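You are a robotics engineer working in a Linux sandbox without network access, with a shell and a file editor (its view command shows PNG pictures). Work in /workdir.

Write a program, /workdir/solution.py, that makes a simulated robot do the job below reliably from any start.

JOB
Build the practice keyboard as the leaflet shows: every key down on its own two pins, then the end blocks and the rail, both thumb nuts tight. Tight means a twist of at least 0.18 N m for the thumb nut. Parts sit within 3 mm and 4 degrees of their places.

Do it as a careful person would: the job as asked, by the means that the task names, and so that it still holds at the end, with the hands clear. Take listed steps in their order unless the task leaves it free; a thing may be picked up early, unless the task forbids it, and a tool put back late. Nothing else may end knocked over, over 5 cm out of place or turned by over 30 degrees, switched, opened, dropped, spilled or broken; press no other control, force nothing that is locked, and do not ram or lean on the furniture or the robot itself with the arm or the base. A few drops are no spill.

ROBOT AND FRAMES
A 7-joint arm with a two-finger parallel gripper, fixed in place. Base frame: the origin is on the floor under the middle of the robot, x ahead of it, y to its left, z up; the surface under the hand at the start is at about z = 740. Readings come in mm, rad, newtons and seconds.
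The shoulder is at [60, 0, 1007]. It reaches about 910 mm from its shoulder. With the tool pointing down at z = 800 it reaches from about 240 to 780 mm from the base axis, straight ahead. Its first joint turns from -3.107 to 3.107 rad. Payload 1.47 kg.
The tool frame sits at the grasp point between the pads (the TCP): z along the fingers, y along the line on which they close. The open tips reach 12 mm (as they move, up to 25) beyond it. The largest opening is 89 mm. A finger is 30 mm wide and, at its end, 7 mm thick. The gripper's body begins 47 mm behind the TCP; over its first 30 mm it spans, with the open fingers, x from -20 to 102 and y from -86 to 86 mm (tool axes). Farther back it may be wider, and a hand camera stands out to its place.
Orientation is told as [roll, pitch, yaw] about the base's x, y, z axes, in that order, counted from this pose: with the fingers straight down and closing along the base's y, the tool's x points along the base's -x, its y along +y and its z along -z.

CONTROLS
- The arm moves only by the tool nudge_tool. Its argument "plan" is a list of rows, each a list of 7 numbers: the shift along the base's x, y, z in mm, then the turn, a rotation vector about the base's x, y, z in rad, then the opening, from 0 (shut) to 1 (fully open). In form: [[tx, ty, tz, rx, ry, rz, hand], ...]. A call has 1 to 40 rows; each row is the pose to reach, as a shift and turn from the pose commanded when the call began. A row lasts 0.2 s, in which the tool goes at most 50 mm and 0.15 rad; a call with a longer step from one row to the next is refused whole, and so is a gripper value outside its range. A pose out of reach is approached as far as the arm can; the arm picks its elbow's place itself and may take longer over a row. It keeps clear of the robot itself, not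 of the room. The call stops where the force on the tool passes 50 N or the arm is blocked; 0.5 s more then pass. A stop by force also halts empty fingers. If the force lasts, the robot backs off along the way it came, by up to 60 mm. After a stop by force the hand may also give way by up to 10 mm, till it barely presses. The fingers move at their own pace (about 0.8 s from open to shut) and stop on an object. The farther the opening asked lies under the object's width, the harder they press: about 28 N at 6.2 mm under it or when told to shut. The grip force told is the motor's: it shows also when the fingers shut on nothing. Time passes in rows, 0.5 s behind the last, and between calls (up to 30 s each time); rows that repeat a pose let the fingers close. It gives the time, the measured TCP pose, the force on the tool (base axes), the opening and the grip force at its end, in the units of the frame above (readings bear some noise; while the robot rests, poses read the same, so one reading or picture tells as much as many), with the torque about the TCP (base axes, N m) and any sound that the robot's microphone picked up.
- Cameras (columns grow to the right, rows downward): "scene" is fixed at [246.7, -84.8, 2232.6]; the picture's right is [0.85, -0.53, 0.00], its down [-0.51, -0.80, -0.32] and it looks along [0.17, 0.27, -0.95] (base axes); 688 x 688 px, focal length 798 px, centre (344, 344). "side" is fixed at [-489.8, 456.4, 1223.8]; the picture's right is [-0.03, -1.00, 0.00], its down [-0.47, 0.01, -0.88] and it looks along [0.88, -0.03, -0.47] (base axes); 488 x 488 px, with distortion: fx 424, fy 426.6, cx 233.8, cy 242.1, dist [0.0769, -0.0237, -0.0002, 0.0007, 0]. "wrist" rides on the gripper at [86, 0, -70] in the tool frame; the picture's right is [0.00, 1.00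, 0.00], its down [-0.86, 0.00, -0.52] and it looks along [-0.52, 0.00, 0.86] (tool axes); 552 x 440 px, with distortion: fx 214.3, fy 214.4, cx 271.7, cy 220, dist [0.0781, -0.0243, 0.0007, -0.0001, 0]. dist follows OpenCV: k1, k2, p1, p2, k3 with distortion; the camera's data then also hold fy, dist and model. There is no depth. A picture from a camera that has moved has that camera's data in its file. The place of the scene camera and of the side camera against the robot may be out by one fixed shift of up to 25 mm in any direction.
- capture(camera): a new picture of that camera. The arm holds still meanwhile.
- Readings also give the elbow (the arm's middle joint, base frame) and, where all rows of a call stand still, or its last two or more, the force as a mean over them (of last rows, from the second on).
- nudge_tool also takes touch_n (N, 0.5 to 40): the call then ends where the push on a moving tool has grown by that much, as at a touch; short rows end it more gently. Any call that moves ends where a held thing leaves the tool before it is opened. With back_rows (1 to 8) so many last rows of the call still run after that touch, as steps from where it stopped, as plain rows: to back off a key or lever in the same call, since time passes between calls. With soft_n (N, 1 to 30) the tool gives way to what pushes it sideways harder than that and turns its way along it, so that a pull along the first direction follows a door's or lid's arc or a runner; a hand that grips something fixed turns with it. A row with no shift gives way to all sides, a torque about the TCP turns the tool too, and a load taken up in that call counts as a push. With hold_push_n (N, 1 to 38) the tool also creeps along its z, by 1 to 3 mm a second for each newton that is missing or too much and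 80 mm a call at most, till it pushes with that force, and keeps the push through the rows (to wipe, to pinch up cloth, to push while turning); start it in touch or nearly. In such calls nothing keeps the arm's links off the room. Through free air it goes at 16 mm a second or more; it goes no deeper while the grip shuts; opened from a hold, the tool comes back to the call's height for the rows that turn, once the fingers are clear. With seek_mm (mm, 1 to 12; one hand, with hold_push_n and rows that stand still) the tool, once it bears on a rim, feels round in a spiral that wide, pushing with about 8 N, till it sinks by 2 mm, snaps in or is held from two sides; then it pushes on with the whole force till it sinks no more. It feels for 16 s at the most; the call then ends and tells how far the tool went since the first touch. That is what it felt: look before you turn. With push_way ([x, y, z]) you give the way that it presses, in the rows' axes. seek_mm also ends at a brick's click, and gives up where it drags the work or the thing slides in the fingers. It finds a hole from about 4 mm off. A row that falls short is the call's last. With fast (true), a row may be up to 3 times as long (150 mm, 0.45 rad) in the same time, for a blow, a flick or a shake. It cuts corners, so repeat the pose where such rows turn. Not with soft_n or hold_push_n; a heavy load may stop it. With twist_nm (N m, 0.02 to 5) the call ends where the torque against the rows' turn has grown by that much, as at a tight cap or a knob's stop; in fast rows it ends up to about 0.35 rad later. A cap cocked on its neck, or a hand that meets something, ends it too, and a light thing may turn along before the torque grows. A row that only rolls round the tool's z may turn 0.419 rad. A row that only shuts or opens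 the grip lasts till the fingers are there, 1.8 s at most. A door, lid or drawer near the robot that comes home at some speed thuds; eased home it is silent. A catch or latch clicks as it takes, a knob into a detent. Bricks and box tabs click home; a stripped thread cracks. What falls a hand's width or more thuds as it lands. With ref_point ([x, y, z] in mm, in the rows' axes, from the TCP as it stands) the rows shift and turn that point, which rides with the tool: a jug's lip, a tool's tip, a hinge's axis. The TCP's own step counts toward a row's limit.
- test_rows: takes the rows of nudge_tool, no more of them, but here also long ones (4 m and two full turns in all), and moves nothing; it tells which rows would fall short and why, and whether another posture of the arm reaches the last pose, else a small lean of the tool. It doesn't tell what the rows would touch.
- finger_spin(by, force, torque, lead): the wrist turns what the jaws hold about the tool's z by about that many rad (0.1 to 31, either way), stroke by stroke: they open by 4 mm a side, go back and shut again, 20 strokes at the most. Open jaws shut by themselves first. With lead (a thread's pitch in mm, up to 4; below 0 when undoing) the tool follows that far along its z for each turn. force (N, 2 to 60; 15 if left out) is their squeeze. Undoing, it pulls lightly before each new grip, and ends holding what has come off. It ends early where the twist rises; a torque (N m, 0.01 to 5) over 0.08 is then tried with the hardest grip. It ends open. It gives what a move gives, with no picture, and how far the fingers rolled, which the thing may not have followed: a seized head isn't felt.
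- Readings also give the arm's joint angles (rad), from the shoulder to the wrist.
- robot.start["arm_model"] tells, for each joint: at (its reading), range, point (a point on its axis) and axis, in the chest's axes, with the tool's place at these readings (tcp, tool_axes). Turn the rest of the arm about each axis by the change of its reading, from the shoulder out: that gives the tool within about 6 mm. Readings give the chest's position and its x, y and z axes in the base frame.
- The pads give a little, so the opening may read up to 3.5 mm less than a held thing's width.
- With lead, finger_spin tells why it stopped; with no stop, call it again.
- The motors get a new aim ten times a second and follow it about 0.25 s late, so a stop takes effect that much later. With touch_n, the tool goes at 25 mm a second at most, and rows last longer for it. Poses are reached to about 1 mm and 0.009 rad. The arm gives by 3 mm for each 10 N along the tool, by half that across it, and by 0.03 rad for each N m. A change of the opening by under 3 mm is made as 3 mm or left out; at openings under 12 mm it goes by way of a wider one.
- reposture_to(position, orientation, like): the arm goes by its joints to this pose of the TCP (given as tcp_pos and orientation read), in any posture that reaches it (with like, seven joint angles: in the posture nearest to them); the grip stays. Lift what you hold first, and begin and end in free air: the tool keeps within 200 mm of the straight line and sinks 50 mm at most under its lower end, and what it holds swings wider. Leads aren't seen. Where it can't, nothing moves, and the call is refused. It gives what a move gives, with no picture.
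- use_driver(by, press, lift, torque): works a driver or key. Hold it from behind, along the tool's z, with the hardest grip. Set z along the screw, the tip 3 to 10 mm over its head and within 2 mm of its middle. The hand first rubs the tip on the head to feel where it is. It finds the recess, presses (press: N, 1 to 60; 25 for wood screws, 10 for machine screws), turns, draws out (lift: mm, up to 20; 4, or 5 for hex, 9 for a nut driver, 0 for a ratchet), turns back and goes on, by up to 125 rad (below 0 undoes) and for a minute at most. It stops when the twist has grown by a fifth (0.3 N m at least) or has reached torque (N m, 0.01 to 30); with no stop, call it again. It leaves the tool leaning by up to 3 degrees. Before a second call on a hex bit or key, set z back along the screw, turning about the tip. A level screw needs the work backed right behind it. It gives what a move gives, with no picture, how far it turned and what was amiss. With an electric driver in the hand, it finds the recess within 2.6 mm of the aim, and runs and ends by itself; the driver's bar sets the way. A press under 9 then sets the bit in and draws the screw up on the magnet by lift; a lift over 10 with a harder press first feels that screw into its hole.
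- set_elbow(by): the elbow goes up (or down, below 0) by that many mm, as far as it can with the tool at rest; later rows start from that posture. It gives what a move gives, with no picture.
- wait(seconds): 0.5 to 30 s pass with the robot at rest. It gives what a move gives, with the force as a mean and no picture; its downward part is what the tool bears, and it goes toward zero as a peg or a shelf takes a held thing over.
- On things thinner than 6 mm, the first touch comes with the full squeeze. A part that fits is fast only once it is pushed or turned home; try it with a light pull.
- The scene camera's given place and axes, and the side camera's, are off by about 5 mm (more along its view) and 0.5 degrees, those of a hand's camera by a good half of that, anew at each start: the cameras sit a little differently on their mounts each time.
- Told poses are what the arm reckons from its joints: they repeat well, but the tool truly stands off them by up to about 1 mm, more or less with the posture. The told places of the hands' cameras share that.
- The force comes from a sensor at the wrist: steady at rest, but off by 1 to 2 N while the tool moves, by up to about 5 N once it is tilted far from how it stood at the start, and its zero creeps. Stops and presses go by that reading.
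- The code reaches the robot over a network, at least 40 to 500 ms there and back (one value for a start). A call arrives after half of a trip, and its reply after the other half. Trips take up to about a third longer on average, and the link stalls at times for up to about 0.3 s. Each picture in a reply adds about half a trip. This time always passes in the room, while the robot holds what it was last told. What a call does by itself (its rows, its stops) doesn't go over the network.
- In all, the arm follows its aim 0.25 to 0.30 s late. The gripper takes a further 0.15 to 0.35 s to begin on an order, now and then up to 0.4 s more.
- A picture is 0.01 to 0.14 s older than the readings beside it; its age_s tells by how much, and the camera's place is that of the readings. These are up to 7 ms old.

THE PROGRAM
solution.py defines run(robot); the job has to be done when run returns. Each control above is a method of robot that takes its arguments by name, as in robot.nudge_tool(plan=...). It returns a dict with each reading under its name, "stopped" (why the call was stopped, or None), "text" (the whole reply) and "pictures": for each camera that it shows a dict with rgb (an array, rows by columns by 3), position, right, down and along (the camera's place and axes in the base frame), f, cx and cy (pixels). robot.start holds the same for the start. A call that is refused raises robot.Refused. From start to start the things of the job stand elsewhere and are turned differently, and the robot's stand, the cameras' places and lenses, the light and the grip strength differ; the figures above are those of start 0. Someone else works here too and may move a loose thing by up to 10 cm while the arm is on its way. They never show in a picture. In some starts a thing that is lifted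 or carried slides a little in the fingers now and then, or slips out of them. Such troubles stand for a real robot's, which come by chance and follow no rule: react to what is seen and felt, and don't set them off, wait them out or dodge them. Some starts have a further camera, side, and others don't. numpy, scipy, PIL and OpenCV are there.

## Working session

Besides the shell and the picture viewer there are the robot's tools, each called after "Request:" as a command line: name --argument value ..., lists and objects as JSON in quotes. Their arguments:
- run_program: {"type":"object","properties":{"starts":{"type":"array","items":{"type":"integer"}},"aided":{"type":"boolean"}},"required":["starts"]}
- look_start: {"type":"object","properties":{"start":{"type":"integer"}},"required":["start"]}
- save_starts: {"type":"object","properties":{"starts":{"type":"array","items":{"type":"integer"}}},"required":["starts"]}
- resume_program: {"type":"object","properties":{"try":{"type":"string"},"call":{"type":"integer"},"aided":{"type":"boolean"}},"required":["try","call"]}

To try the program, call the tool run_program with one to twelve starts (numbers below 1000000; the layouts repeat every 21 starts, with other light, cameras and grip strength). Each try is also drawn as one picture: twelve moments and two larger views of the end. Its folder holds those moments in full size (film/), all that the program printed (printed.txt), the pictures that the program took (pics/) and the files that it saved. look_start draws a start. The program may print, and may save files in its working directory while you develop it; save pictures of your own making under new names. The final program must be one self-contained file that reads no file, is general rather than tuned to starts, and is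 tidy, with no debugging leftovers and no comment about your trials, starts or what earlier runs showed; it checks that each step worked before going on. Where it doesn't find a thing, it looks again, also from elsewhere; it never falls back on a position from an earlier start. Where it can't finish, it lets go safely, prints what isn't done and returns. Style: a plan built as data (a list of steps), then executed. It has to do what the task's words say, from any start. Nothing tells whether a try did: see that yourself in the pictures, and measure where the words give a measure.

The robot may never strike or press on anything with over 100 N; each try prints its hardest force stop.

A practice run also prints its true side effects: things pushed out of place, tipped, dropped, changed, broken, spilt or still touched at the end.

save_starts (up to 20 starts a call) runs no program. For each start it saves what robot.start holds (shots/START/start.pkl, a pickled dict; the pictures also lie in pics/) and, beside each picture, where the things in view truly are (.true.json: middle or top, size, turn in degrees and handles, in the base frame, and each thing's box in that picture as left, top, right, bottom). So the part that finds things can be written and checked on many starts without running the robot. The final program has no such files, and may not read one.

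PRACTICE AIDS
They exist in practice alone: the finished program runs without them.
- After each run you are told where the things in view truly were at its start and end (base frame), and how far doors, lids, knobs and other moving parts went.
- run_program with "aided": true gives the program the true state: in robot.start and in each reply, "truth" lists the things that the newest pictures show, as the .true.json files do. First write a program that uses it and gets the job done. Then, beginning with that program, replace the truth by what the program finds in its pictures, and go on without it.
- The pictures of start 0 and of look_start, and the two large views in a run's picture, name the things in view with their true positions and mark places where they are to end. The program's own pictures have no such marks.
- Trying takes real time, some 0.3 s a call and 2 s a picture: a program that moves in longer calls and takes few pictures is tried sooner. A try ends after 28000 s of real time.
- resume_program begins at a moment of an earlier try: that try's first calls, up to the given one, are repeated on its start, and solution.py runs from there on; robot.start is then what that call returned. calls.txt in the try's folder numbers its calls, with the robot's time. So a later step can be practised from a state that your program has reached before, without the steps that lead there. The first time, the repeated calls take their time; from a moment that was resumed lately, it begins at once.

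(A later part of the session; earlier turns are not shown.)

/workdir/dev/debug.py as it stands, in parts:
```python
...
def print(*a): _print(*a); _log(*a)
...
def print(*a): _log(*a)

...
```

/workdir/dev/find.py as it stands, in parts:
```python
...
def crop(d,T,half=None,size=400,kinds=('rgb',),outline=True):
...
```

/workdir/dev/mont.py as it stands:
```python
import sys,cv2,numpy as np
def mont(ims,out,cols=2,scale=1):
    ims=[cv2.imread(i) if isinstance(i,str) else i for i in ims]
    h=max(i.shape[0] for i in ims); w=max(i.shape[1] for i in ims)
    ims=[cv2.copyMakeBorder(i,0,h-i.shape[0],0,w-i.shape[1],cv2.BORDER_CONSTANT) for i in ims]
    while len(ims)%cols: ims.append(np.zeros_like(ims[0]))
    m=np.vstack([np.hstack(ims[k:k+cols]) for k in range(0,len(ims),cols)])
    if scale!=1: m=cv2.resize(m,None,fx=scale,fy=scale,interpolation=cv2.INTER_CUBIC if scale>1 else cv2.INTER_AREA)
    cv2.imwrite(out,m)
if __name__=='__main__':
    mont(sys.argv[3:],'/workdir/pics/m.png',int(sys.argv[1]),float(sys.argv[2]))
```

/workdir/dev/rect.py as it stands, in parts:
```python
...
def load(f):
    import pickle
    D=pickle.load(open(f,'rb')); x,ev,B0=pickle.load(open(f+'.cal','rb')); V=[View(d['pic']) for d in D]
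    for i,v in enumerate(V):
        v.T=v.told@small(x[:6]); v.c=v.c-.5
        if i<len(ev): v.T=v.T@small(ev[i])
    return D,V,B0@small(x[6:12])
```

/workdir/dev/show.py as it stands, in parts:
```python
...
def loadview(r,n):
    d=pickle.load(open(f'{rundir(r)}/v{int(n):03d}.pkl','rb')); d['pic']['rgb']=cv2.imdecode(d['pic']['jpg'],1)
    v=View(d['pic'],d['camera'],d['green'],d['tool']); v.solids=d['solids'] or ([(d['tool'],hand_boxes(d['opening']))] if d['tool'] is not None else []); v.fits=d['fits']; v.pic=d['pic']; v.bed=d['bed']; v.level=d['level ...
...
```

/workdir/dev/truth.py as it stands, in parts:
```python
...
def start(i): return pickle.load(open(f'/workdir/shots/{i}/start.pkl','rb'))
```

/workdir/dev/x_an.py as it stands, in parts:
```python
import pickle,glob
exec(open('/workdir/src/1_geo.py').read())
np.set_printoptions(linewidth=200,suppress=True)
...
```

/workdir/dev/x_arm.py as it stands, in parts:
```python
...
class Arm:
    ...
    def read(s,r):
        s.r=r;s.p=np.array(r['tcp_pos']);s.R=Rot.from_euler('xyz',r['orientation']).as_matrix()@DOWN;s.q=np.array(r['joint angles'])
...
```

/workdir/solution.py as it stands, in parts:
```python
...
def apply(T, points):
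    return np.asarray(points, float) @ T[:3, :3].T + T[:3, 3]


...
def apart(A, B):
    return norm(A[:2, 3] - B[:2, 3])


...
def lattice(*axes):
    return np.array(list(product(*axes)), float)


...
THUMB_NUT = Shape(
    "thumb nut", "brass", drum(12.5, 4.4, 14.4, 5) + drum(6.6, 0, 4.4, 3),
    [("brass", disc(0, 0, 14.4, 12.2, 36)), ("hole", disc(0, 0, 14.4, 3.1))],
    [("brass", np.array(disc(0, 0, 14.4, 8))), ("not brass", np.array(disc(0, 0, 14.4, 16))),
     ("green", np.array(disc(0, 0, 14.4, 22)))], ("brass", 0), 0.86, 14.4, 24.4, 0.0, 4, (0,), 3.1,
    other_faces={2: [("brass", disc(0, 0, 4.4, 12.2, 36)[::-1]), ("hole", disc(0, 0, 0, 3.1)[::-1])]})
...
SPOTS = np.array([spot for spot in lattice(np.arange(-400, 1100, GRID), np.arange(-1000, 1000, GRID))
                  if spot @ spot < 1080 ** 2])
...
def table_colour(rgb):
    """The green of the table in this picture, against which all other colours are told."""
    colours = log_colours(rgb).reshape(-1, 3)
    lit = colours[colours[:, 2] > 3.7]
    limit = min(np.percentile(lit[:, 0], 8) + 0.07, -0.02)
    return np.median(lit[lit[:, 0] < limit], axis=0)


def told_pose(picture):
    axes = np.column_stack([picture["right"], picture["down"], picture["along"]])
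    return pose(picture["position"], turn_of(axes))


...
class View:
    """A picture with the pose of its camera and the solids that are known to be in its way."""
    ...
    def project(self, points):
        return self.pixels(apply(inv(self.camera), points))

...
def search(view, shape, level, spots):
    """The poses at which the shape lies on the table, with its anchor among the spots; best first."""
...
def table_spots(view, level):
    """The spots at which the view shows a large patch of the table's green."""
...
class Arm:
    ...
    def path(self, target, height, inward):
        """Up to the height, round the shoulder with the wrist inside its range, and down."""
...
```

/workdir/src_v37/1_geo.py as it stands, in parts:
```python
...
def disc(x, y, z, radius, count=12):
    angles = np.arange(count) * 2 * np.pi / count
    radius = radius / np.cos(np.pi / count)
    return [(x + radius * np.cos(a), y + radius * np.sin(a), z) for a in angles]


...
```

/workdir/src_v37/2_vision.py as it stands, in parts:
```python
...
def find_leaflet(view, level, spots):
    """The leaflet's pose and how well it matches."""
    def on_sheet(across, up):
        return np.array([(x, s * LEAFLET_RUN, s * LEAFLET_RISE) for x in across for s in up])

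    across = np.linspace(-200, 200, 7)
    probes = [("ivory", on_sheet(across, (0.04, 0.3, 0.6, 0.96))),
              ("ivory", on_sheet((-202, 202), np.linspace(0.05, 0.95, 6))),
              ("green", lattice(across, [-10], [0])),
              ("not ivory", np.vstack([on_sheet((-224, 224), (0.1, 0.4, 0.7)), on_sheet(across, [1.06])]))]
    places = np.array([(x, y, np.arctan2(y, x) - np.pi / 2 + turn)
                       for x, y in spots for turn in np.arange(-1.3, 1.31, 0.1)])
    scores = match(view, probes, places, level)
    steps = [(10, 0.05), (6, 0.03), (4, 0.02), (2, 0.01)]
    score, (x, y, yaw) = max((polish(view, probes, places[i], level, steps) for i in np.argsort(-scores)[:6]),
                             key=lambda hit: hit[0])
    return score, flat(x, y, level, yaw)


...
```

```bash
cd /workdir && sed -n '1200,1328p;1403,1445p;1506,1573p;1901,1957p' solution.py; sed -n 1,60p dev/show.py
```

```text
        return 0.6 * self.held.shape.half_length if standing else 0

    def table_map(self):
        """A map that is 1 on the table and 0 off it."""
        table = np.zeros((CELLS, CELLS), np.uint8)
        table[cells(self.table)] = 1
        return table

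    def under_bed(self, margin):
        x, y = np.add(BED_HALF, margin)
        return cells(apply(self.bed, box_points((-x, x, -y, y, 0, 0), 2))[:, :2])

    def clutter(self):
        """Which spots of the table are under or next to broad things that are not of the kit."""
        covered = self.table_map() * ~self.ever_free
        covered[self.under_bed(25)] = 0
        return cv2.dilate(cv2.erode(covered, np.ones((13, 13))), np.ones((23, 23)))[cells(self.table)] > 0

    def surfaces(self, with_loose):
        """Points on the table and on what is known to stand on it, and their colours."""
        sheet = lattice(np.arange(-LEAFLET_HALF, LEAFLET_HALF, 3), np.arange(0, 1, 0.01))[:, [0, 1, 1]]
        pins = (PINS[:, None] + lattice((-2, 0, 2), (-2, 0, 2), (0, -4, -8))).reshape(-1, 3)
        things = [(on_level(self.table, self.level), np.where(self.clutter(), "any", "green")),
                  (apply(self.bed, pins), "any")]
        for shape, T in [(KEY_BED, self.bed)] + [(step.shape, self.bed @ step.seat) for step in self.done]:
            things.append((apply(T, shape.skin[0]), shape.skin[2]))
        if with_loose:
            things += [(apply(T, shape.skin[0]), "any") for shape, T in self.loose]
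            if self.leaflet is not None:
                things.append((apply(self.leaflet, sheet * (1, LEAFLET_RUN, LEAFLET_RISE)), "any"))
        return (np.vstack([points for points, _ in things]),
                np.concatenate([np.broadcast_to(np.array(colours, object), len(points)) for points, colours in things]))

    def map_relief(self, with_loose):
        points, _ = self.surfaces(with_loose)
        self.relief[:] = 0
        np.maximum.at(self.relief, cells(points[:, :2]), points[:, 2])

    # ------------------------------------------------------------------ looking

    def scene_view(self):
        picture = self.robot.capture(camera="scene")["pictures"]["scene"]
        view = View(picture, self.scene_camera, self.green["scene"])
        view.solids += self.arm.solids()
        self.note_table(view)
        return view

    def wrist_view(self):
        picture = self.robot.capture(camera="wrist")["pictures"]["wrist"]
        tool = told_pose(picture) @ inv(CAMERA_MOUNT)       # its axes are told more finely than the tool's
        tool[:3, 3] = self.arm.tool[:3, 3]
        self.arm.tool = tool
        view = View(picture, tool @ self.mount, self.green["wrist"], tool)
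        view.solids.append((tool, hand_boxes(self.arm.opening)))
        return view

    def aimed_at(self, point, twist, lean, distance):
        """The tool pose from which the wrist camera looks at the point, or None if it can't be had."""
        bearing = self.kinematics.polar(pose(point))[0]
        tool = self.kinematics.from_polar(bearing, 0, 0, twist, 0, lean)
        tool[:3, 3] += point - apply(tool @ self.mount, (0, 0, distance))
        return tool if tool[2, 3] > self.skyline + 38 and self.can_take(tool) else None

    def note_table(self, view):
        """Widens the map of the table by what the view shows of it."""
        seen = np.vstack([self.table, table_spots(view, self.level)])
        if len(seen) < 500:
            raise Trouble("the table is not to be seen")
        self.table = SPOTS[Delaunay(cv2.convexHull(np.float32(seen))[:, 0]).find_simplex(SPOTS) >= 0]

    def lookouts(self, places=LOOKOUTS, height=310, lean=0.45):
        """Goes to one high place over the table after another, to see it from elsewhere."""
        middle = self.kinematics.polar(pose(np.r_[self.table.mean(0), 0]))[0]
        for swing, radius in places:
            tool = self.kinematics.from_polar(middle + swing, radius, self.level + height, lean_y=lean)
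            if self.can_take(tool):
                self.travel(tool)
                yield

    def scene_views(self):
        """The scene camera's view as the arm stands, and then with the arm in other places."""
        yield self.scene_view()
        for _ in self.lookouts():
            yield self.scene_view()

    def wrist_views(self, *lookouts):
        """The wrist camera's views from high over the table, for what is hidden from the scene camera."""
        for _ in self.lookouts(*lookouts):
            view = self.wrist_view()
            self.note_table(view)
            yield view

    def survey(self):
        """Finds the leaflet and the key bed, calibrates both cameras on the bed, and takes stock."""
        self.spot_leaflet()
        beds = []
        for scene in self.scene_views():
            beds += search(scene, KEY_BED, self.level, self.table)[:1]
            if beds and beds[-1][0] > 0.95:
                break
        if not beds:
            raise Trouble("the key bed is not to be seen")
        self.bed = max(beds, key=lambda hit: hit[0])[1]
        if self.twisted():
            self.straighten(self.arm.aim)
        self.calibrate_wrist()
        self.calibrate_scene()
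        self.table = self.table[:0]
        self.spot_leaflet()
        self.take_stock()

    def spot_leaflet(self):
        """Notes where the leaflet stands; while some of it is hidden, it looks from elsewhere too."""
        best = 0.75
        for view in chain(islice(self.scene_views(), 3), self.wrist_views(OUTLOOKS, 400, 0.9)):
            score, leaflet = find_leaflet(view, self.level, self.table[(self.table % 24 == 8).all(1)])
            if score > best:
                best, self.leaflet = score, leaflet
            if best > 0.88:
                return

    def take_stock(self):
        """Notes the parts and the bare table; while parts are missing, with the arm in other places too."""
        for scene in islice(self.scene_views(), 5):
            self.remember(scene, self.table)
            self.note_free(scene)
            if len(self.loose) >= len(self.plan):
                return

    def on_bed(self, T, margin=0):
        return (np.abs(apply(inv(self.bed), T[:3, 3])[:2]) < np.add(BED_HALF, margin)).all()

    def remember(self, view, spots, kinds=KINDS):
        """Notes the loose parts of these kinds that the view shows, in place of older sightings of them."""
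        found = [(shape, T) for shape, T in find_parts(view, kinds, self.level, spots) if not self.on_bed(T)]
        self.loose = found + [(shape, T) for shape, T in self.loose if all(apart(T, new) > 20 for _, new in found)]

    def sightings(self, shape):
        """Where a part of this shape was seen; when these give out, it looks again and from elsewhere."""
        def noted():
            while any(kind is shape for kind, _ in self.loose):
                index = min((i for i, (kind, _) in enumerate(self.loose) if kind is shape),
                            key=lambda i: apart(self.loose[i][1], self.bed))
                yield self.loose.pop(index)[1]

        yield from noted()
        for scene in self.scene_views():
            self.remember(scene, self.table)
            yield from noted()
        for view in self.wrist_views():
            self.remember(view, self.table, [shape])
            yield from noted()

    def measure_loose(self, view, shape, near):
        """The exact pose of the part that lies nearest to a sighting, or None."""
        spots = near[:2, 3] + lattice(*[np.arange(-180, 181, 3)] * 2)
        found = [T for _, T in find_parts(view, [shape], self.level, spots) if not self.on_bed(T)]
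        # The sighting itself comes last: in poor light the part's edges may show where its colours do not.
        for guess in sorted(found, key=lambda T: apart(T, near)) + [near]:
            ways = [guess, guess @ flat(0, 0, 0, np.pi)] if shape is END_BLOCK else [guess]
            fits = [refine(view, shape, way, ON_TABLE) for way in ways]
            T, share = fits[0]
            if shape is END_BLOCK:
                holes = [view.chance_at("hole", apply(fit, disc(0, 57, 31, 2))).mean() for fit, _ in fits]
                T, share = fits[np.argmax(holes)]
                share *= max(holes) > max(0.25, 2 * min(holes))
            if guess is near and (share < 0.85 or shape.dot and name_white_key(view, T)[0] is not shape):
                break
            if share > 0.45:
                return levelled(T, self.level)
        return None

    def look_around(self, point):
        """Wrist views of the point from up to four sides."""
        views, eyes = [], []
        for distance, lean in product((230, 290, 360), (-0.15, -0.4, 0.1, 0.4, 0.9)):
            for twist in (0.8, 2.3, -0.8, -2.3, 0, 1.55, -1.55):
                tool = self.aimed_at(point, twist, lean, distance) if len(eyes) < 4 else None
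                if tool is not None:
                    eye = apply(tool, self.mount[:3, 3]) - point
                    if all(norm(eye / norm(eye) - other) > 0.55 for _, other, _ in eyes):
                        eyes.append((twist, eye / norm(eye), tool))
        self.arm.aim_jaws(FULL_OPENING)
        for _, _, tool in sorted(eyes, key=lambda eye: eye[0] * np.sign(-self.arm.joints[6])):
            self.travel(tool)
            views.append(self.wrist_view())
        return views

    def suspects(self, shape):
        """Places where the scene camera shows something of this shape's colours that is not accounted for."""
        for _ in self.lookouts():
            scene = self.scene_view()
            self.note_free(scene)
            clues = Clues(scene, *self.surfaces(True))
            strength = np.zeros((CELLS, CELLS), np.float32)
            strength[cells(self.table)] = clues.for_any_of(shape, on_level(self.table, self.level + 10))
            blur = shape.half_length / GRID / 3
            strength = cv2.GaussianBlur(np.maximum(strength, 0), (0, 0), blur)[cells(self.table)]
            for _ in range(2):
                spot = self.table[strength.argmax()]
                strength[norm(self.table - spot, axis=1) < 150] = 0
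                yield flat(*spot, self.level)

    def hunt(self, views, shape, near):
        """Notes what else the views show about the pose near; gives the support and pose of the part among it."""
        if apart(near, self.bed) < 300:
            any(self.measure_bed(view) for view in views)
        spots = self.table[norm(self.table - near[:2, 3], axis=1) < 230]
        for view in views[::2]:
            self.remember(view, spots, [kind for kind in KINDS if kind is not shape])
        for view in views:
            self.note_table(view)
            self.note_free(view)
        self.map_relief(False)
        known = self.surfaces(True)
        return Hunt([Clues(view, *known) for view in views], shape, self.relief, self.level).best_about(near)

    def find_astray(self):
        """The pose of the part that has gone astray, however it lies, and a view of it."""
        shape, last = self.astray
        for near in chain([last], islice(self.suspects(shape), 6)):
            for _ in range(3):
                views = self.look_around(np.r_[near[:2, 3], self.level + 15])
                if len(views) < 2:
                    break
                score, T = self.hunt(views, shape, near)
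                if score < FOUND:
                    break
                if apart(T, near) < 70:
                    rest, T, down = shape.nearest_rest(T, self.level)
                    if shape.other_faces and rest is not shape.standing and not shape.propped(T, down):
                        T = tell_way_up(views, shape, T, self.level)
                    self.astray = shape, T
                    return T, max(views, key=lambda view: -view.camera[2, 2])
                near = T
        self.astray, self.loose = None, []
        raise Trouble(f"the {shape.name} is nowhere to be seen")

    # ------------------------------------------------------------------ getting about

    def best_grip(self, shape, T, rest, view):
        """A handy grip on a part on the table if there is one with room for the fingers, else a reaching one."""
        view.solids.append((T, grown(shape.boxes, 3)))
        crowding = self.crowding(view, T)
        for grip in self.handy_grips(shape, T, rest):
            if crowding(grip.tool, grip.opening) < CROWDED:
                return grip, True
        return self.reaching_grip(shape, T, rest, crowding), False

    def pick(self, shape):
        """Takes a part of this shape in the grip that it is fitted with."""
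        for _ in range(3):
            self.map_relief(False)
            T, view = self.locate(shape)
            grip, handy = self.best_grip(shape, T, UPRIGHT, view)
            self.take(grip)
            if handy:
                return
            self.loose.insert(0, (shape, self.put_down()))
            self.astray = None
        raise Trouble("it can't be taken in the grip that it is fitted with")

    def retrieve(self, step):
        """Sets the part that has gone astray upright on the table; or tells that it is on its pins after all."""
        shape = step.shape
        if step.doubts < MOST_DOUBTS and self.on_bed(self.astray[1]):
            self.arm.aim_jaws(FULL_OPENING)
            self.travel(self.over(self.bed @ step.seat @ grip_on(shape)))
            if self.seen_in_place(step):
                self.astray = shape, self.bed @ step.seat
                return True
        for _ in range(7):
            T, view = self.find_astray()
            proud = np.clip((T - self.bed @ step.seat)[2, 3], 0, step.engaged - step.seat[2, 3] + 1.5)
            on_pins = raised(self.bed @ step.seat, proud)
            if step.doubts < MOST_DOUBTS and min(shape.distance(way, on_pins) for way in shape.ways(T)) < 4:
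                return True
            self.map_relief(True)
            rest, T, on_table = shape.nearest_rest(T, self.level)
            if shape.propped(T, on_table):
                grip = self.reaching_grip(shape, T, rest, lambda tool, opening: 0)
            elif rest is UPRIGHT:
                self.loose.insert(0, (shape, on_table))
                self.astray = None
                return False
            else:
                grip, _ = self.best_grip(shape, on_table, rest, view)
            self.take(grip)
            T = self.put_down()
            if grip.rest is shape.standing:
                for grip in islice(self.handy_grips(shape, T, grip.rest), 1):
                    self.take(grip)
                    self.put_down()
        raise Trouble("it can't be set upright")

    # ------------------------------------------------------------------ fitting

import sys,pickle,glob; sys.path.insert(0,'/workdir/dev')
exec(''.join(open(f).read() for f in sorted(glob.glob('/workdir/src/*.py'))))
from mont import mont
SH={s.name:s for s in [*WHITE_KEYS.values(),BLACK_KEY,END_BLOCK,RAIL,THUMB_NUT,KEY_BED]}
def rundir(r): r,_,s=str(r).partition('_'); return glob.glob(f'/workdir/runs/{int(r):03d}_start{s or "*"}')[0]
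def loadview(r,n):
    d=pickle.load(open(f'{rundir(r)}/v{int(n):03d}.pkl','rb')); d['pic']['rgb']=cv2.imdecode(d['pic']['jpg'],1)
    v=View(d['pic'],d['camera'],d['green'],d['tool']); v.solids=d['solids'] or ([(d['tool'],hand_boxes(d['opening']))] if d['tool'] is not None else []); v.fits=d['fits']; v.pic=d['pic']; v.bed=d['bed']; v.level=d['level']; return v
def draw(v,fits=None,s=1.5):
    im=cv2.resize(v.image.astype(np.uint8)[:,:,::-1],None,fx=s,fy=s,interpolation=cv2.INTER_CUBIC)
    for who,name,T,share in ({(f[0],f[1]):f for f in sorted(v.fits,key=lambda f:f[3])}.values() if fits is None else fits):
        if name not in SH: continue
        sh=SH[name]; keep=v.solids; v.solids=keep[:1] if sh is not KEY_BED else keep
        P,uv,n,c=trace(v,sh,T,2.5); v.solids=keep; e=np.abs(((v.project(apply(T,P))-uv)*n).sum(1))
        for p,k in zip(v.project(apply(T,P)),e): cv2.circle(im,tuple(np.round(((p+.5)*s-.5)*8).astype(int)),6,(255,255,0) if k<.8 else (255,0,255),-1,cv2.LINE_AA,3)
    return im
if __name__=='__main__':
    r=sys.argv[1]; ns=sys.argv[2:]; mont([draw(loadview(r,n),s=1.5 if len(ns)<5 else 1.1) for n in ns],'/workdir/pics/m.png',2 if len(ns)<5 else 3)
def rect(v,T,x0,x1,y0,y1,z,s=10,gain=1,gamma=1):
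    xs,ys=np.meshgrid(np.arange(x0,x1,1/s)+.5/s,np.arange(y1,y0,-1/s)-.5/s)
    uv=v.project(apply(T,np.dstack([xs,ys,np.full(xs.shape,z)]).reshape(-1,3))).reshape(*xs.shape,2).astype(np.float32)
    im=cv2.remap(v.image,uv,None,cv2.INTER_CUBIC); return np.clip(255*(np.maximum(im,0)*gain/255)**gamma,0,255).astype(np.uint8)[:,:,::-1].copy()
def lastfit(v,name): return max((f for f in v.fits if f[1]==name),key=lambda f:f[3])[2]
```

```bash
cd /workdir && grep -n "^THUMB_NUT" -A12 solution.py; grep -n "least_match" solution.py | head; python3 - <<'E'
from PIL import Image, ImageDraw
import glob
fs=sorted(glob.glob('runs/039_start333/pics/*_scene.png'),key=lambda f:int(f.split('/')[-1].split('_')[0]))
print([f.split('/')[-1][:3] for f in fs])
pick=[fs[0]]+[f for f in fs if 20<int(f.split('/')[-1][:3])<600][:2]+[f for f in fs if f.endswith('602_scene.png')]
W=Image.new('RGB',(len(pick)*450,450))
for i,f in enumerate(pick):
    im=Image.open(f).convert('RGB').crop((250,150,550,450)).resize((450,450)); ImageDraw.Draw(im).text((5,5),f.split('/')[-1],fill='yellow'); W.paste(im,(i*450,0))
W.save('pics/final39_333c.png')
E
```

```text
296:THUMB_NUT = Shape(
297-    "thumb nut", "brass", drum(12.5, 4.4, 14.4, 5) + drum(6.6, 0, 4.4, 3),
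298-    [("brass", disc(0, 0, 14.4, 12.2, 36)), ("hole", disc(0, 0, 14.4, 3.1))],
299-    [("brass", np.array(disc(0, 0, 14.4, 8))), ("not brass", np.array(disc(0, 0, 14.4, 16))),
300-     ("green", np.array(disc(0, 0, 14.4, 22)))], ("brass", 0), 0.86, 14.4, 24.4, 0.0, 4, (0,), 3.1,
301-    other_faces={2: [("brass", disc(0, 0, 4.4, 12.2, 36)[::-1]), ("hole", disc(0, 0, 0, 3.1)[::-1])]})
302-
303-KINDS = [*WHITE_KEYS.values(), BLACK_KEY, END_BLOCK, RAIL, THUMB_NUT]
304-
305-BED_HALF = (129.8, 102.75)
306-BOARD_TOP, BOARD_BEVEL, FELT_TOP, STUD_TOP = 14.6, 0.5, 22.0, 72.0
307-REAR_PIN_Y, REAR_PIN_TOP, FRONT_PIN_TOP, DOWEL_TOP = 83.2, 48.0, 35.5, 32.0
308-STUD_X, STUD_Y = 110.3, 57.9
117:    least_match: float = 0.0    # below this match of its probes it is something else
508:        if scores[best] < 0.6 * shape.least_match:
512:        if score > shape.least_match:
['000', '001', '002', '029', '031', '032', '033', '035', '038', '041', '044', '070', '448', '600', '602', '604', '606', '608', '610', '612', '614', '642', '659', '692']
```

View /workdir/pics/final39_333c.png

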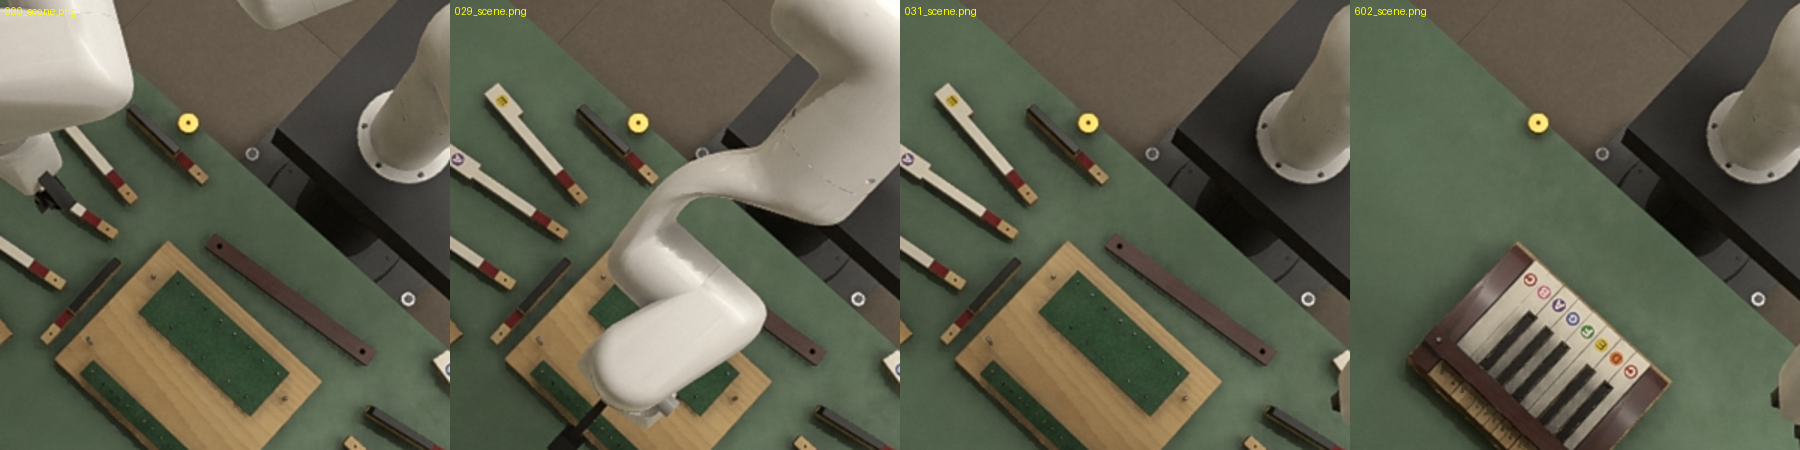

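```bash
cd /workdir; sed -n '1169,1187p' solution.py; ls shots | wc -l; cat > /tmp/nuts.py <<'E'
import sys,pickle,glob
exec(''.join(open(f).read() for f in sorted(glob.glob('/workdir/src/*.py'))))
from multiprocessing import Pool
THUMB_NUT.least_match=0.6
def one(s):
    st=pickle.load(open(f'/workdir/shots/{s}/start.pkl','rb'))
    p=st['pictures']['scene']
    v=View(p,told_pose(p),table_colour(p['rgb']))
    seen=table_spots(v,740.)
    table=SPOTS[Delaunay(cv2.convexHull(np.float32(seen))[:, 0]).find_simplex(SPOTS) >= 0]
    hits=search(v,THUMB_NUT,740.,table)
    out=[]
    for sc,T in hits[:6]:
        u,w=v.project(apply(T,np.array([[0,0,14.4]])))[0]
        out.append((sc,cv2.getRectSubPix(p['rgb'],(36,36),(float(u),float(w))),T))
    return s,out
if __name__=='__main__':
    ss=sorted(int(d.split('/')[-1]) for d in glob.glob('/workdir/shots/*'))
    res=Pool(4).map(one,ss)
    pickle.dump(res,open('/tmp/nuts.pkl','wb'))
    al=sorted(((sc,s,c) for s,o in res for sc,c,_ in o if 0.68<sc<0.92),key=lambda t:-t[0])
    print(len(al), sum(sc>=0.92 for s,o in res for sc,c,_ in o))
    al=al[:160]
    W=np.zeros((((len(al)+19)//20)*86,20*74,3),np.uint8)
    for i,(sc,s,c) in enumerate(al):
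        y,x=(i//20)*86,(i%20)*74
        W[y+12:y+84,x:x+72]=cv2.resize(c,(72,72))[:,:,::-1]
        cv2.putText(W,f'{s} {sc:.2f}',(x,y+10),0,0.38,(0,255,255),1)
    cv2.imwrite('/workdir/pics/nuts_scores.png',W)
E
time python3 /tmp/nuts.py
```

```text
    def __init__(self, robot, plan):
        self.robot, self.plan, self.arm = robot, plan, Arm(robot)
        self.kinematics = self.arm.kinematics
        pictures = robot.start["pictures"]
        self.green = {name: table_colour(pictures[name]["rgb"]) for name in ("scene", "wrist")}
        self.scene_camera = told_pose(pictures["scene"])
        self.mount = CAMERA_MOUNT
        self.level = NOMINAL_TABLE
        self.bed = self.leaflet = None
        self.table = np.zeros((0, 2))                       # a grid of the spots that were seen to be on the table
        self.free = np.zeros((CELLS, CELLS), bool)          # where the table was last seen bare
        self.ever_free = np.zeros((CELLS, CELLS), bool)     # where it was seen bare at some time
        self.relief = np.zeros((CELLS, CELLS))              # how high the things on the table stand
        self.loose = []                                     # (shape, pose) of parts seen upright on the table
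        self.astray = None                                  # (shape, last known pose) of a part that may lie anyhow
        self.done = []                                      # steps whose parts are on the bed
        self.held = None                                    # the Grip of what is in the hand
        self.failed_grips = []                              # the tool's poses in the last grips, if these failed

120
246 216
real	0m26.354s
user	0m48.206s
sys	0m3.121s
```

View /workdir/pics/nuts_scores.png

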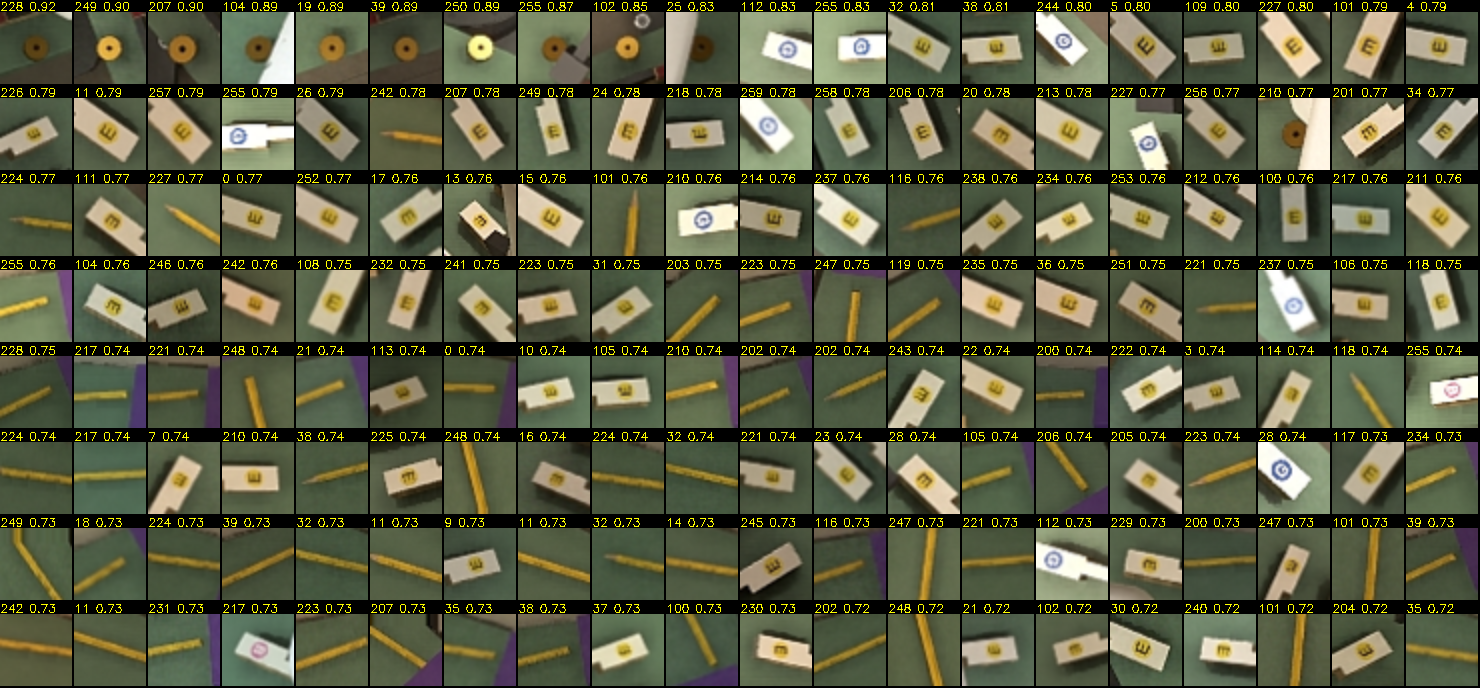

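```bash
cd /workdir && cat runs/039_start333/pics/602_scene.json | head -c 500; echo; cat > /tmp/nuts2.py <<'E'
import sys,pickle,glob,json
exec(''.join(open(f).read() for f in sorted(glob.glob('/workdir/src/*.py'))))
from multiprocessing import Pool
D=lambda r,n=None: np.array(disc(0,0,14.4,r))
SETS={
 'old':THUMB_NUT.probes,
 'A':[("brass",D(8)),("brass",D(9.5)),("not brass",D(16)),("not ivory",D(16)),("green",D(22))],
 'B':[("brass",D(6)),("brass",D(9)),("not brass",D(16)),("not brass",D(22)),("not ivory",D(16)),("green",D(22))],
 'C':[("brass",D(7)),("brass",D(9)),("not brass",D(16)),("not ivory",D(16)),("green",D(20))],
}
def load(f):
    p=json.load(open(f[:-4]+'.json')); p['rgb']=cv2.imread(f)[:,:,::-1].copy()
    return {k:(np.array(v) if isinstance(v,list) else v) for k,v in p.items()}
def one(s):
    if isinstance(s,int): p=pickle.load(open(f'/workdir/shots/{s}/start.pkl','rb'))['pictures']['scene']
    else: p=load(s); s=s.split('/')[-1][:3]+'*'
    v=View(p,told_pose(p),table_colour(p['rgb']))
    seen=table_spots(v,740.)
    table=SPOTS[Delaunay(cv2.convexHull(np.float32(seen))[:, 0]).find_simplex(SPOTS) >= 0]
    THUMB_NUT.least_match=0.65
    out={}
    for k,pr in SETS.items():
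        THUMB_NUT.probes=pr
        out[k]=[]
        for sc,T in search(v,THUMB_NUT,740.,table)[:6]:
            u,w=v.project(apply(T,np.array([[0,0,14.4]])))[0]
            out[k].append((sc,cv2.getRectSubPix(p['rgb'],(36,36),(float(u),float(w)))))
    return s,out
if __name__=='__main__':
    ss=sorted(int(d.split('/')[-1]) for d in glob.glob('/workdir/shots/*'))+[f'/workdir/runs/039_start333/pics/{n}_scene.png' for n in ('031','602')]
    res=Pool(4).map(one,ss)
    rows=[]
    for k in SETS:
        al=sorted(((sc,s,c) for s,o in res for sc,c in o[k]),key=lambda t:-t[0])[212:252]
        W=np.zeros((2*86+8,20*74,3),np.uint8)
        for i,(sc,s,c) in enumerate(al):
            y,x=(i//20)*86,(i%20)*74
            W[y+12:y+84,x:x+72]=cv2.resize(c,(72,72))[:,:,::-1]
            cv2.putText(W,f'{s} {sc:.2f}',(x,y+10),0,0.38,(0,255,255),1)
        rows.append(W)
    cv2.imwrite('/workdir/pics/nuts_scores2.png',np.vstack(rows))
E
time python3 /tmp/nuts2.py
```

```text
{"position": [600.0, 27.2, 1914.1], "right": [-0.6852, 0.7283, 0.0], "down": [0.7193, 0.6767, -0.1572], "along": [-0.1145, -0.1077, -0.9876], "f": 630.3, "cx": 344.0, "cy": 344.0, "age_s": 0.022}
real	0m35.264s
user	1m5.953s
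sys	0m3.064s
```

View /workdir/pics/nuts_scores2.png

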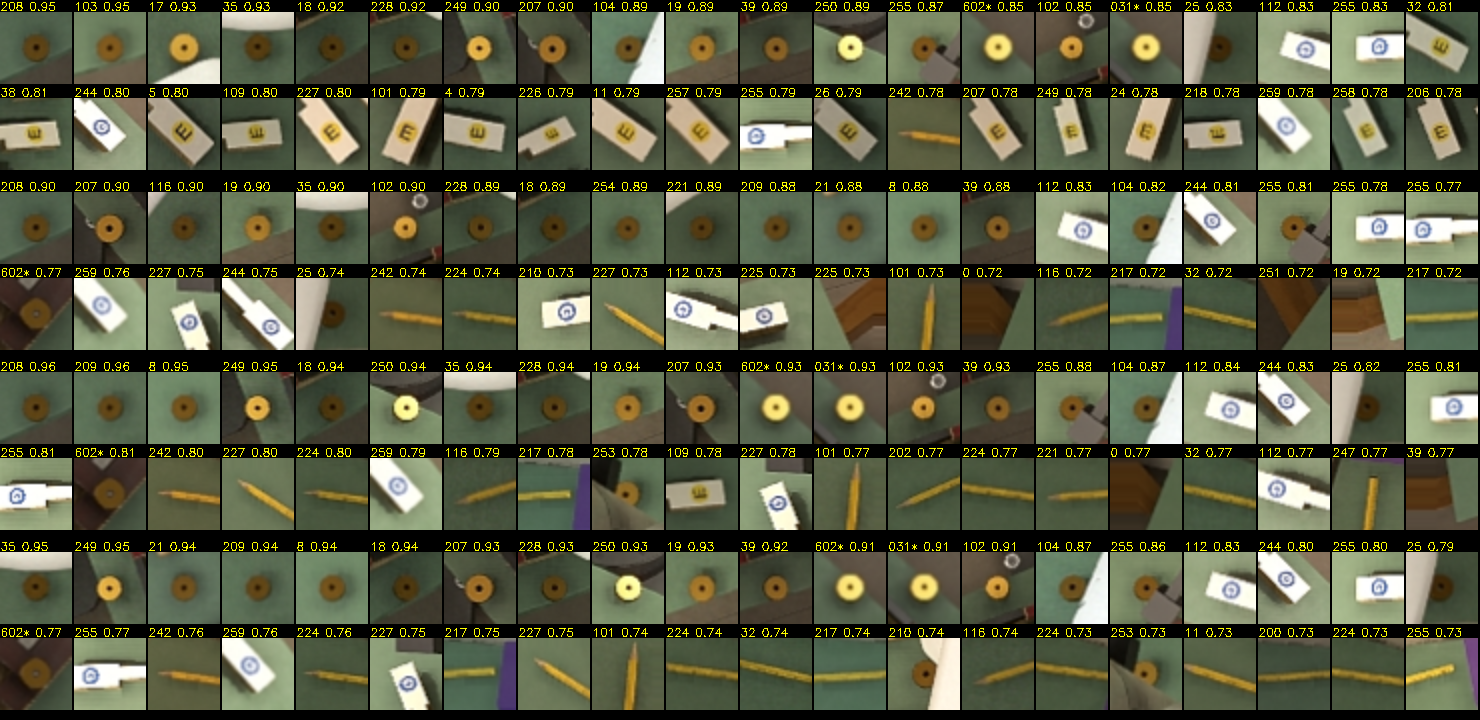

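```bash
cd /workdir && grep -n "\.probes" src/*.py; sed -n '600,614p' solution.py; cat > /tmp/nuts3.py <<'E'
import sys; sys.path.insert(0,'/workdir/dev')
from show import *
from multiprocessing import Pool
D=lambda r: np.array(disc(0,0,14.4,r))
SETS={'old':THUMB_NUT.probes,'C':[("brass",D(7)),("brass",D(9)),("not brass",D(16)),("not ivory",D(16)),("green",D(20))]}
def one(f):
    d=pickle.load(open(f,'rb'))
    fits=[x for x in d['fits'] if x[1]=='thumb nut' and x[0]=='measure_loose']
    if not fits: return None
    r=f.split('/')[-2]; v=loadview(r[:3]+'_'+r.split('start')[1],f[-7:-4])
    T=max(fits,key=lambda x:x[3])[2]
    THUMB_NUT.least_match=0.6
    out=[r,f[-7:-4]]
    for k,pr in SETS.items():
        THUMB_NUT.probes=pr
        hits=search(v,THUMB_NUT,v.level,T[:2,3]+lattice(*[np.arange(-180,181,3)]*2))
        true=[(sc,apart(H,T)) for sc,H in hits if apart(H,T)<8]
        rest=[sc for sc,H in hits if apart(H,T)>=8]
        out+=[round(true[0][0],2) if true else 0, round(true[0][1],1) if true else -1, round(max([s for s in rest if s<0.9],default=0),2)]
    return out
if __name__=='__main__':
    fs=[f for r in ('033','038','028') for d in glob.glob(f'/workdir/runs/{r}_*') for f in sorted(glob.glob(d+'/v*.pkl'))[-25:]]
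    res=[r for r in Pool(4).map(one,fs) if r]
    a=np.array([r[2:] for r in res],float)
    print(len(res)); print('old true min/5%/median',np.percentile(a[:,0],[0,5,50]),'off max',a[:,1].max(),'other max',a[:,2].max())
    print('C   true min/5%/median',np.percentile(a[:,3],[0,5,50]),'off max',a[:,4].max(),'other max',a[:,5].max())
    for r in res:
        if min(r[2],r[5])<0.89 or max(r[4],r[7])>0.82: print(r[0],r[1],[float(x) for x in r[2:]])
E
time python3 /tmp/nuts3.py
```

```text
src/2_vision.py:160:    rough = [(name, points[::len(points) // 6 + 1]) for name, points in shape.probes]
src/2_vision.py:169:        score, (x, y, yaw) = polish(view, shape.probes, places[best], level)
src/4_build.py:238:            nearest = places[match(scene, KEY_BED.probes, places, self.level).argmax()]
src/4_build.py:239:            _, (x, y, _) = polish(scene, KEY_BED.probes, nearest, self.level, [(4, 0), (4, 0), (3, 0)])
def in_sight(view, shape, T):
    """Which of the shape's rim points the view shows with the shape at T."""
    return view.shows(apply(T, shape.rim)) & ~hidden(shape.rim, apply(inv(T), view.camera[:3, 3]), shape.boxes)


def top_match(view, shape, T):
    """The share of the shape's top that shows in its own colours with the shape at T."""
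    points, normals, colours = shape.skin
    eye = apply(inv(T), view.camera[:3, 3])
    top = (normals[:, 2] > 0) & (points[:, 2] >= shape.height) & view.shows(apply(T, points))
    top &= ~hidden(points, eye, shape.boxes)
    points, colours = apply(T, points[top]), colours[top]
    return sum(view.chance_at(colour, points[colours == colour]).sum() for colour in set(colours)) / max(len(points), 1)


65
old true min/5%/median [0.88 0.9  1.02] off max 2.8 other max 0.87
C   true min/5%/median [0.92 0.94 1.02] off max 2.7 other max 0.85
033_start236 139 [1.0, 1.7, 0.84, 1.0, 1.3, 0.77]
038_start312 157 [0.88, 1.6, 0.0, 0.94, 1.3, 0.0]
038_start320 140 [1.02, 1.3, 0.83, 1.02, 1.5, 0.79]
028_start35 143 [1.02, 0.4, 0.87, 1.02, 0.6, 0.85]
real	0m4.665s
user	0m8.015s
sys	0m0.441s
```

```bash
cd /workdir && python3 - <<'E'
f='src/1_geo.py'; s=open(f).read()
old='''    [("brass", np.array(disc(0, 0, 14.4, 8))), ("not brass", np.array(disc(0, 0, 14.4, 16))),
     ("green", np.array(disc(0, 0, 14.4, 22)))], ("brass", 0), 0.86, 14.4, 24.4, 0.0, 4, (0,), 3.1,
'''
new='''    [(colour, np.array(disc(0, 0, 14.4, radius)))
     for colour, radius in (("brass", 7), ("brass", 9), ("not brass", 16), ("not ivory", 16), ("green", 20))],
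    ("brass", 0), 0.86, 14.4, 24.4, 0.0, 4, (0,), 3.1,
'''
assert s.count(old)==1
open(f,'w').write(s.replace(old,new))
E
python3 dev/build.py && cp -r src src_v40 && cp solution.py solution_v40.py && diff solution_v37.py solution.py; python3 -c "import solution; print(len(solution.THUMB_NUT.probes))"
```

```text
299,300c299,301
<     [("brass", np.array(disc(0, 0, 14.4, 8))), ("not brass", np.array(disc(0, 0, 14.4, 16))),
<      ("green", np.array(disc(0, 0, 14.4, 22)))], ("brass", 0), 0.86, 14.4, 24.4, 0.0, 4, (0,), 3.1,
---
>     [(colour, np.array(disc(0, 0, 14.4, radius)))
>      for colour, radius in (("brass", 7), ("brass", 9), ("not brass", 16), ("not ivory", 16), ("green", 20))],
>     ("brass", 0), 0.86, 14.4, 24.4, 0.0, 4, (0,), 3.1,
5
```

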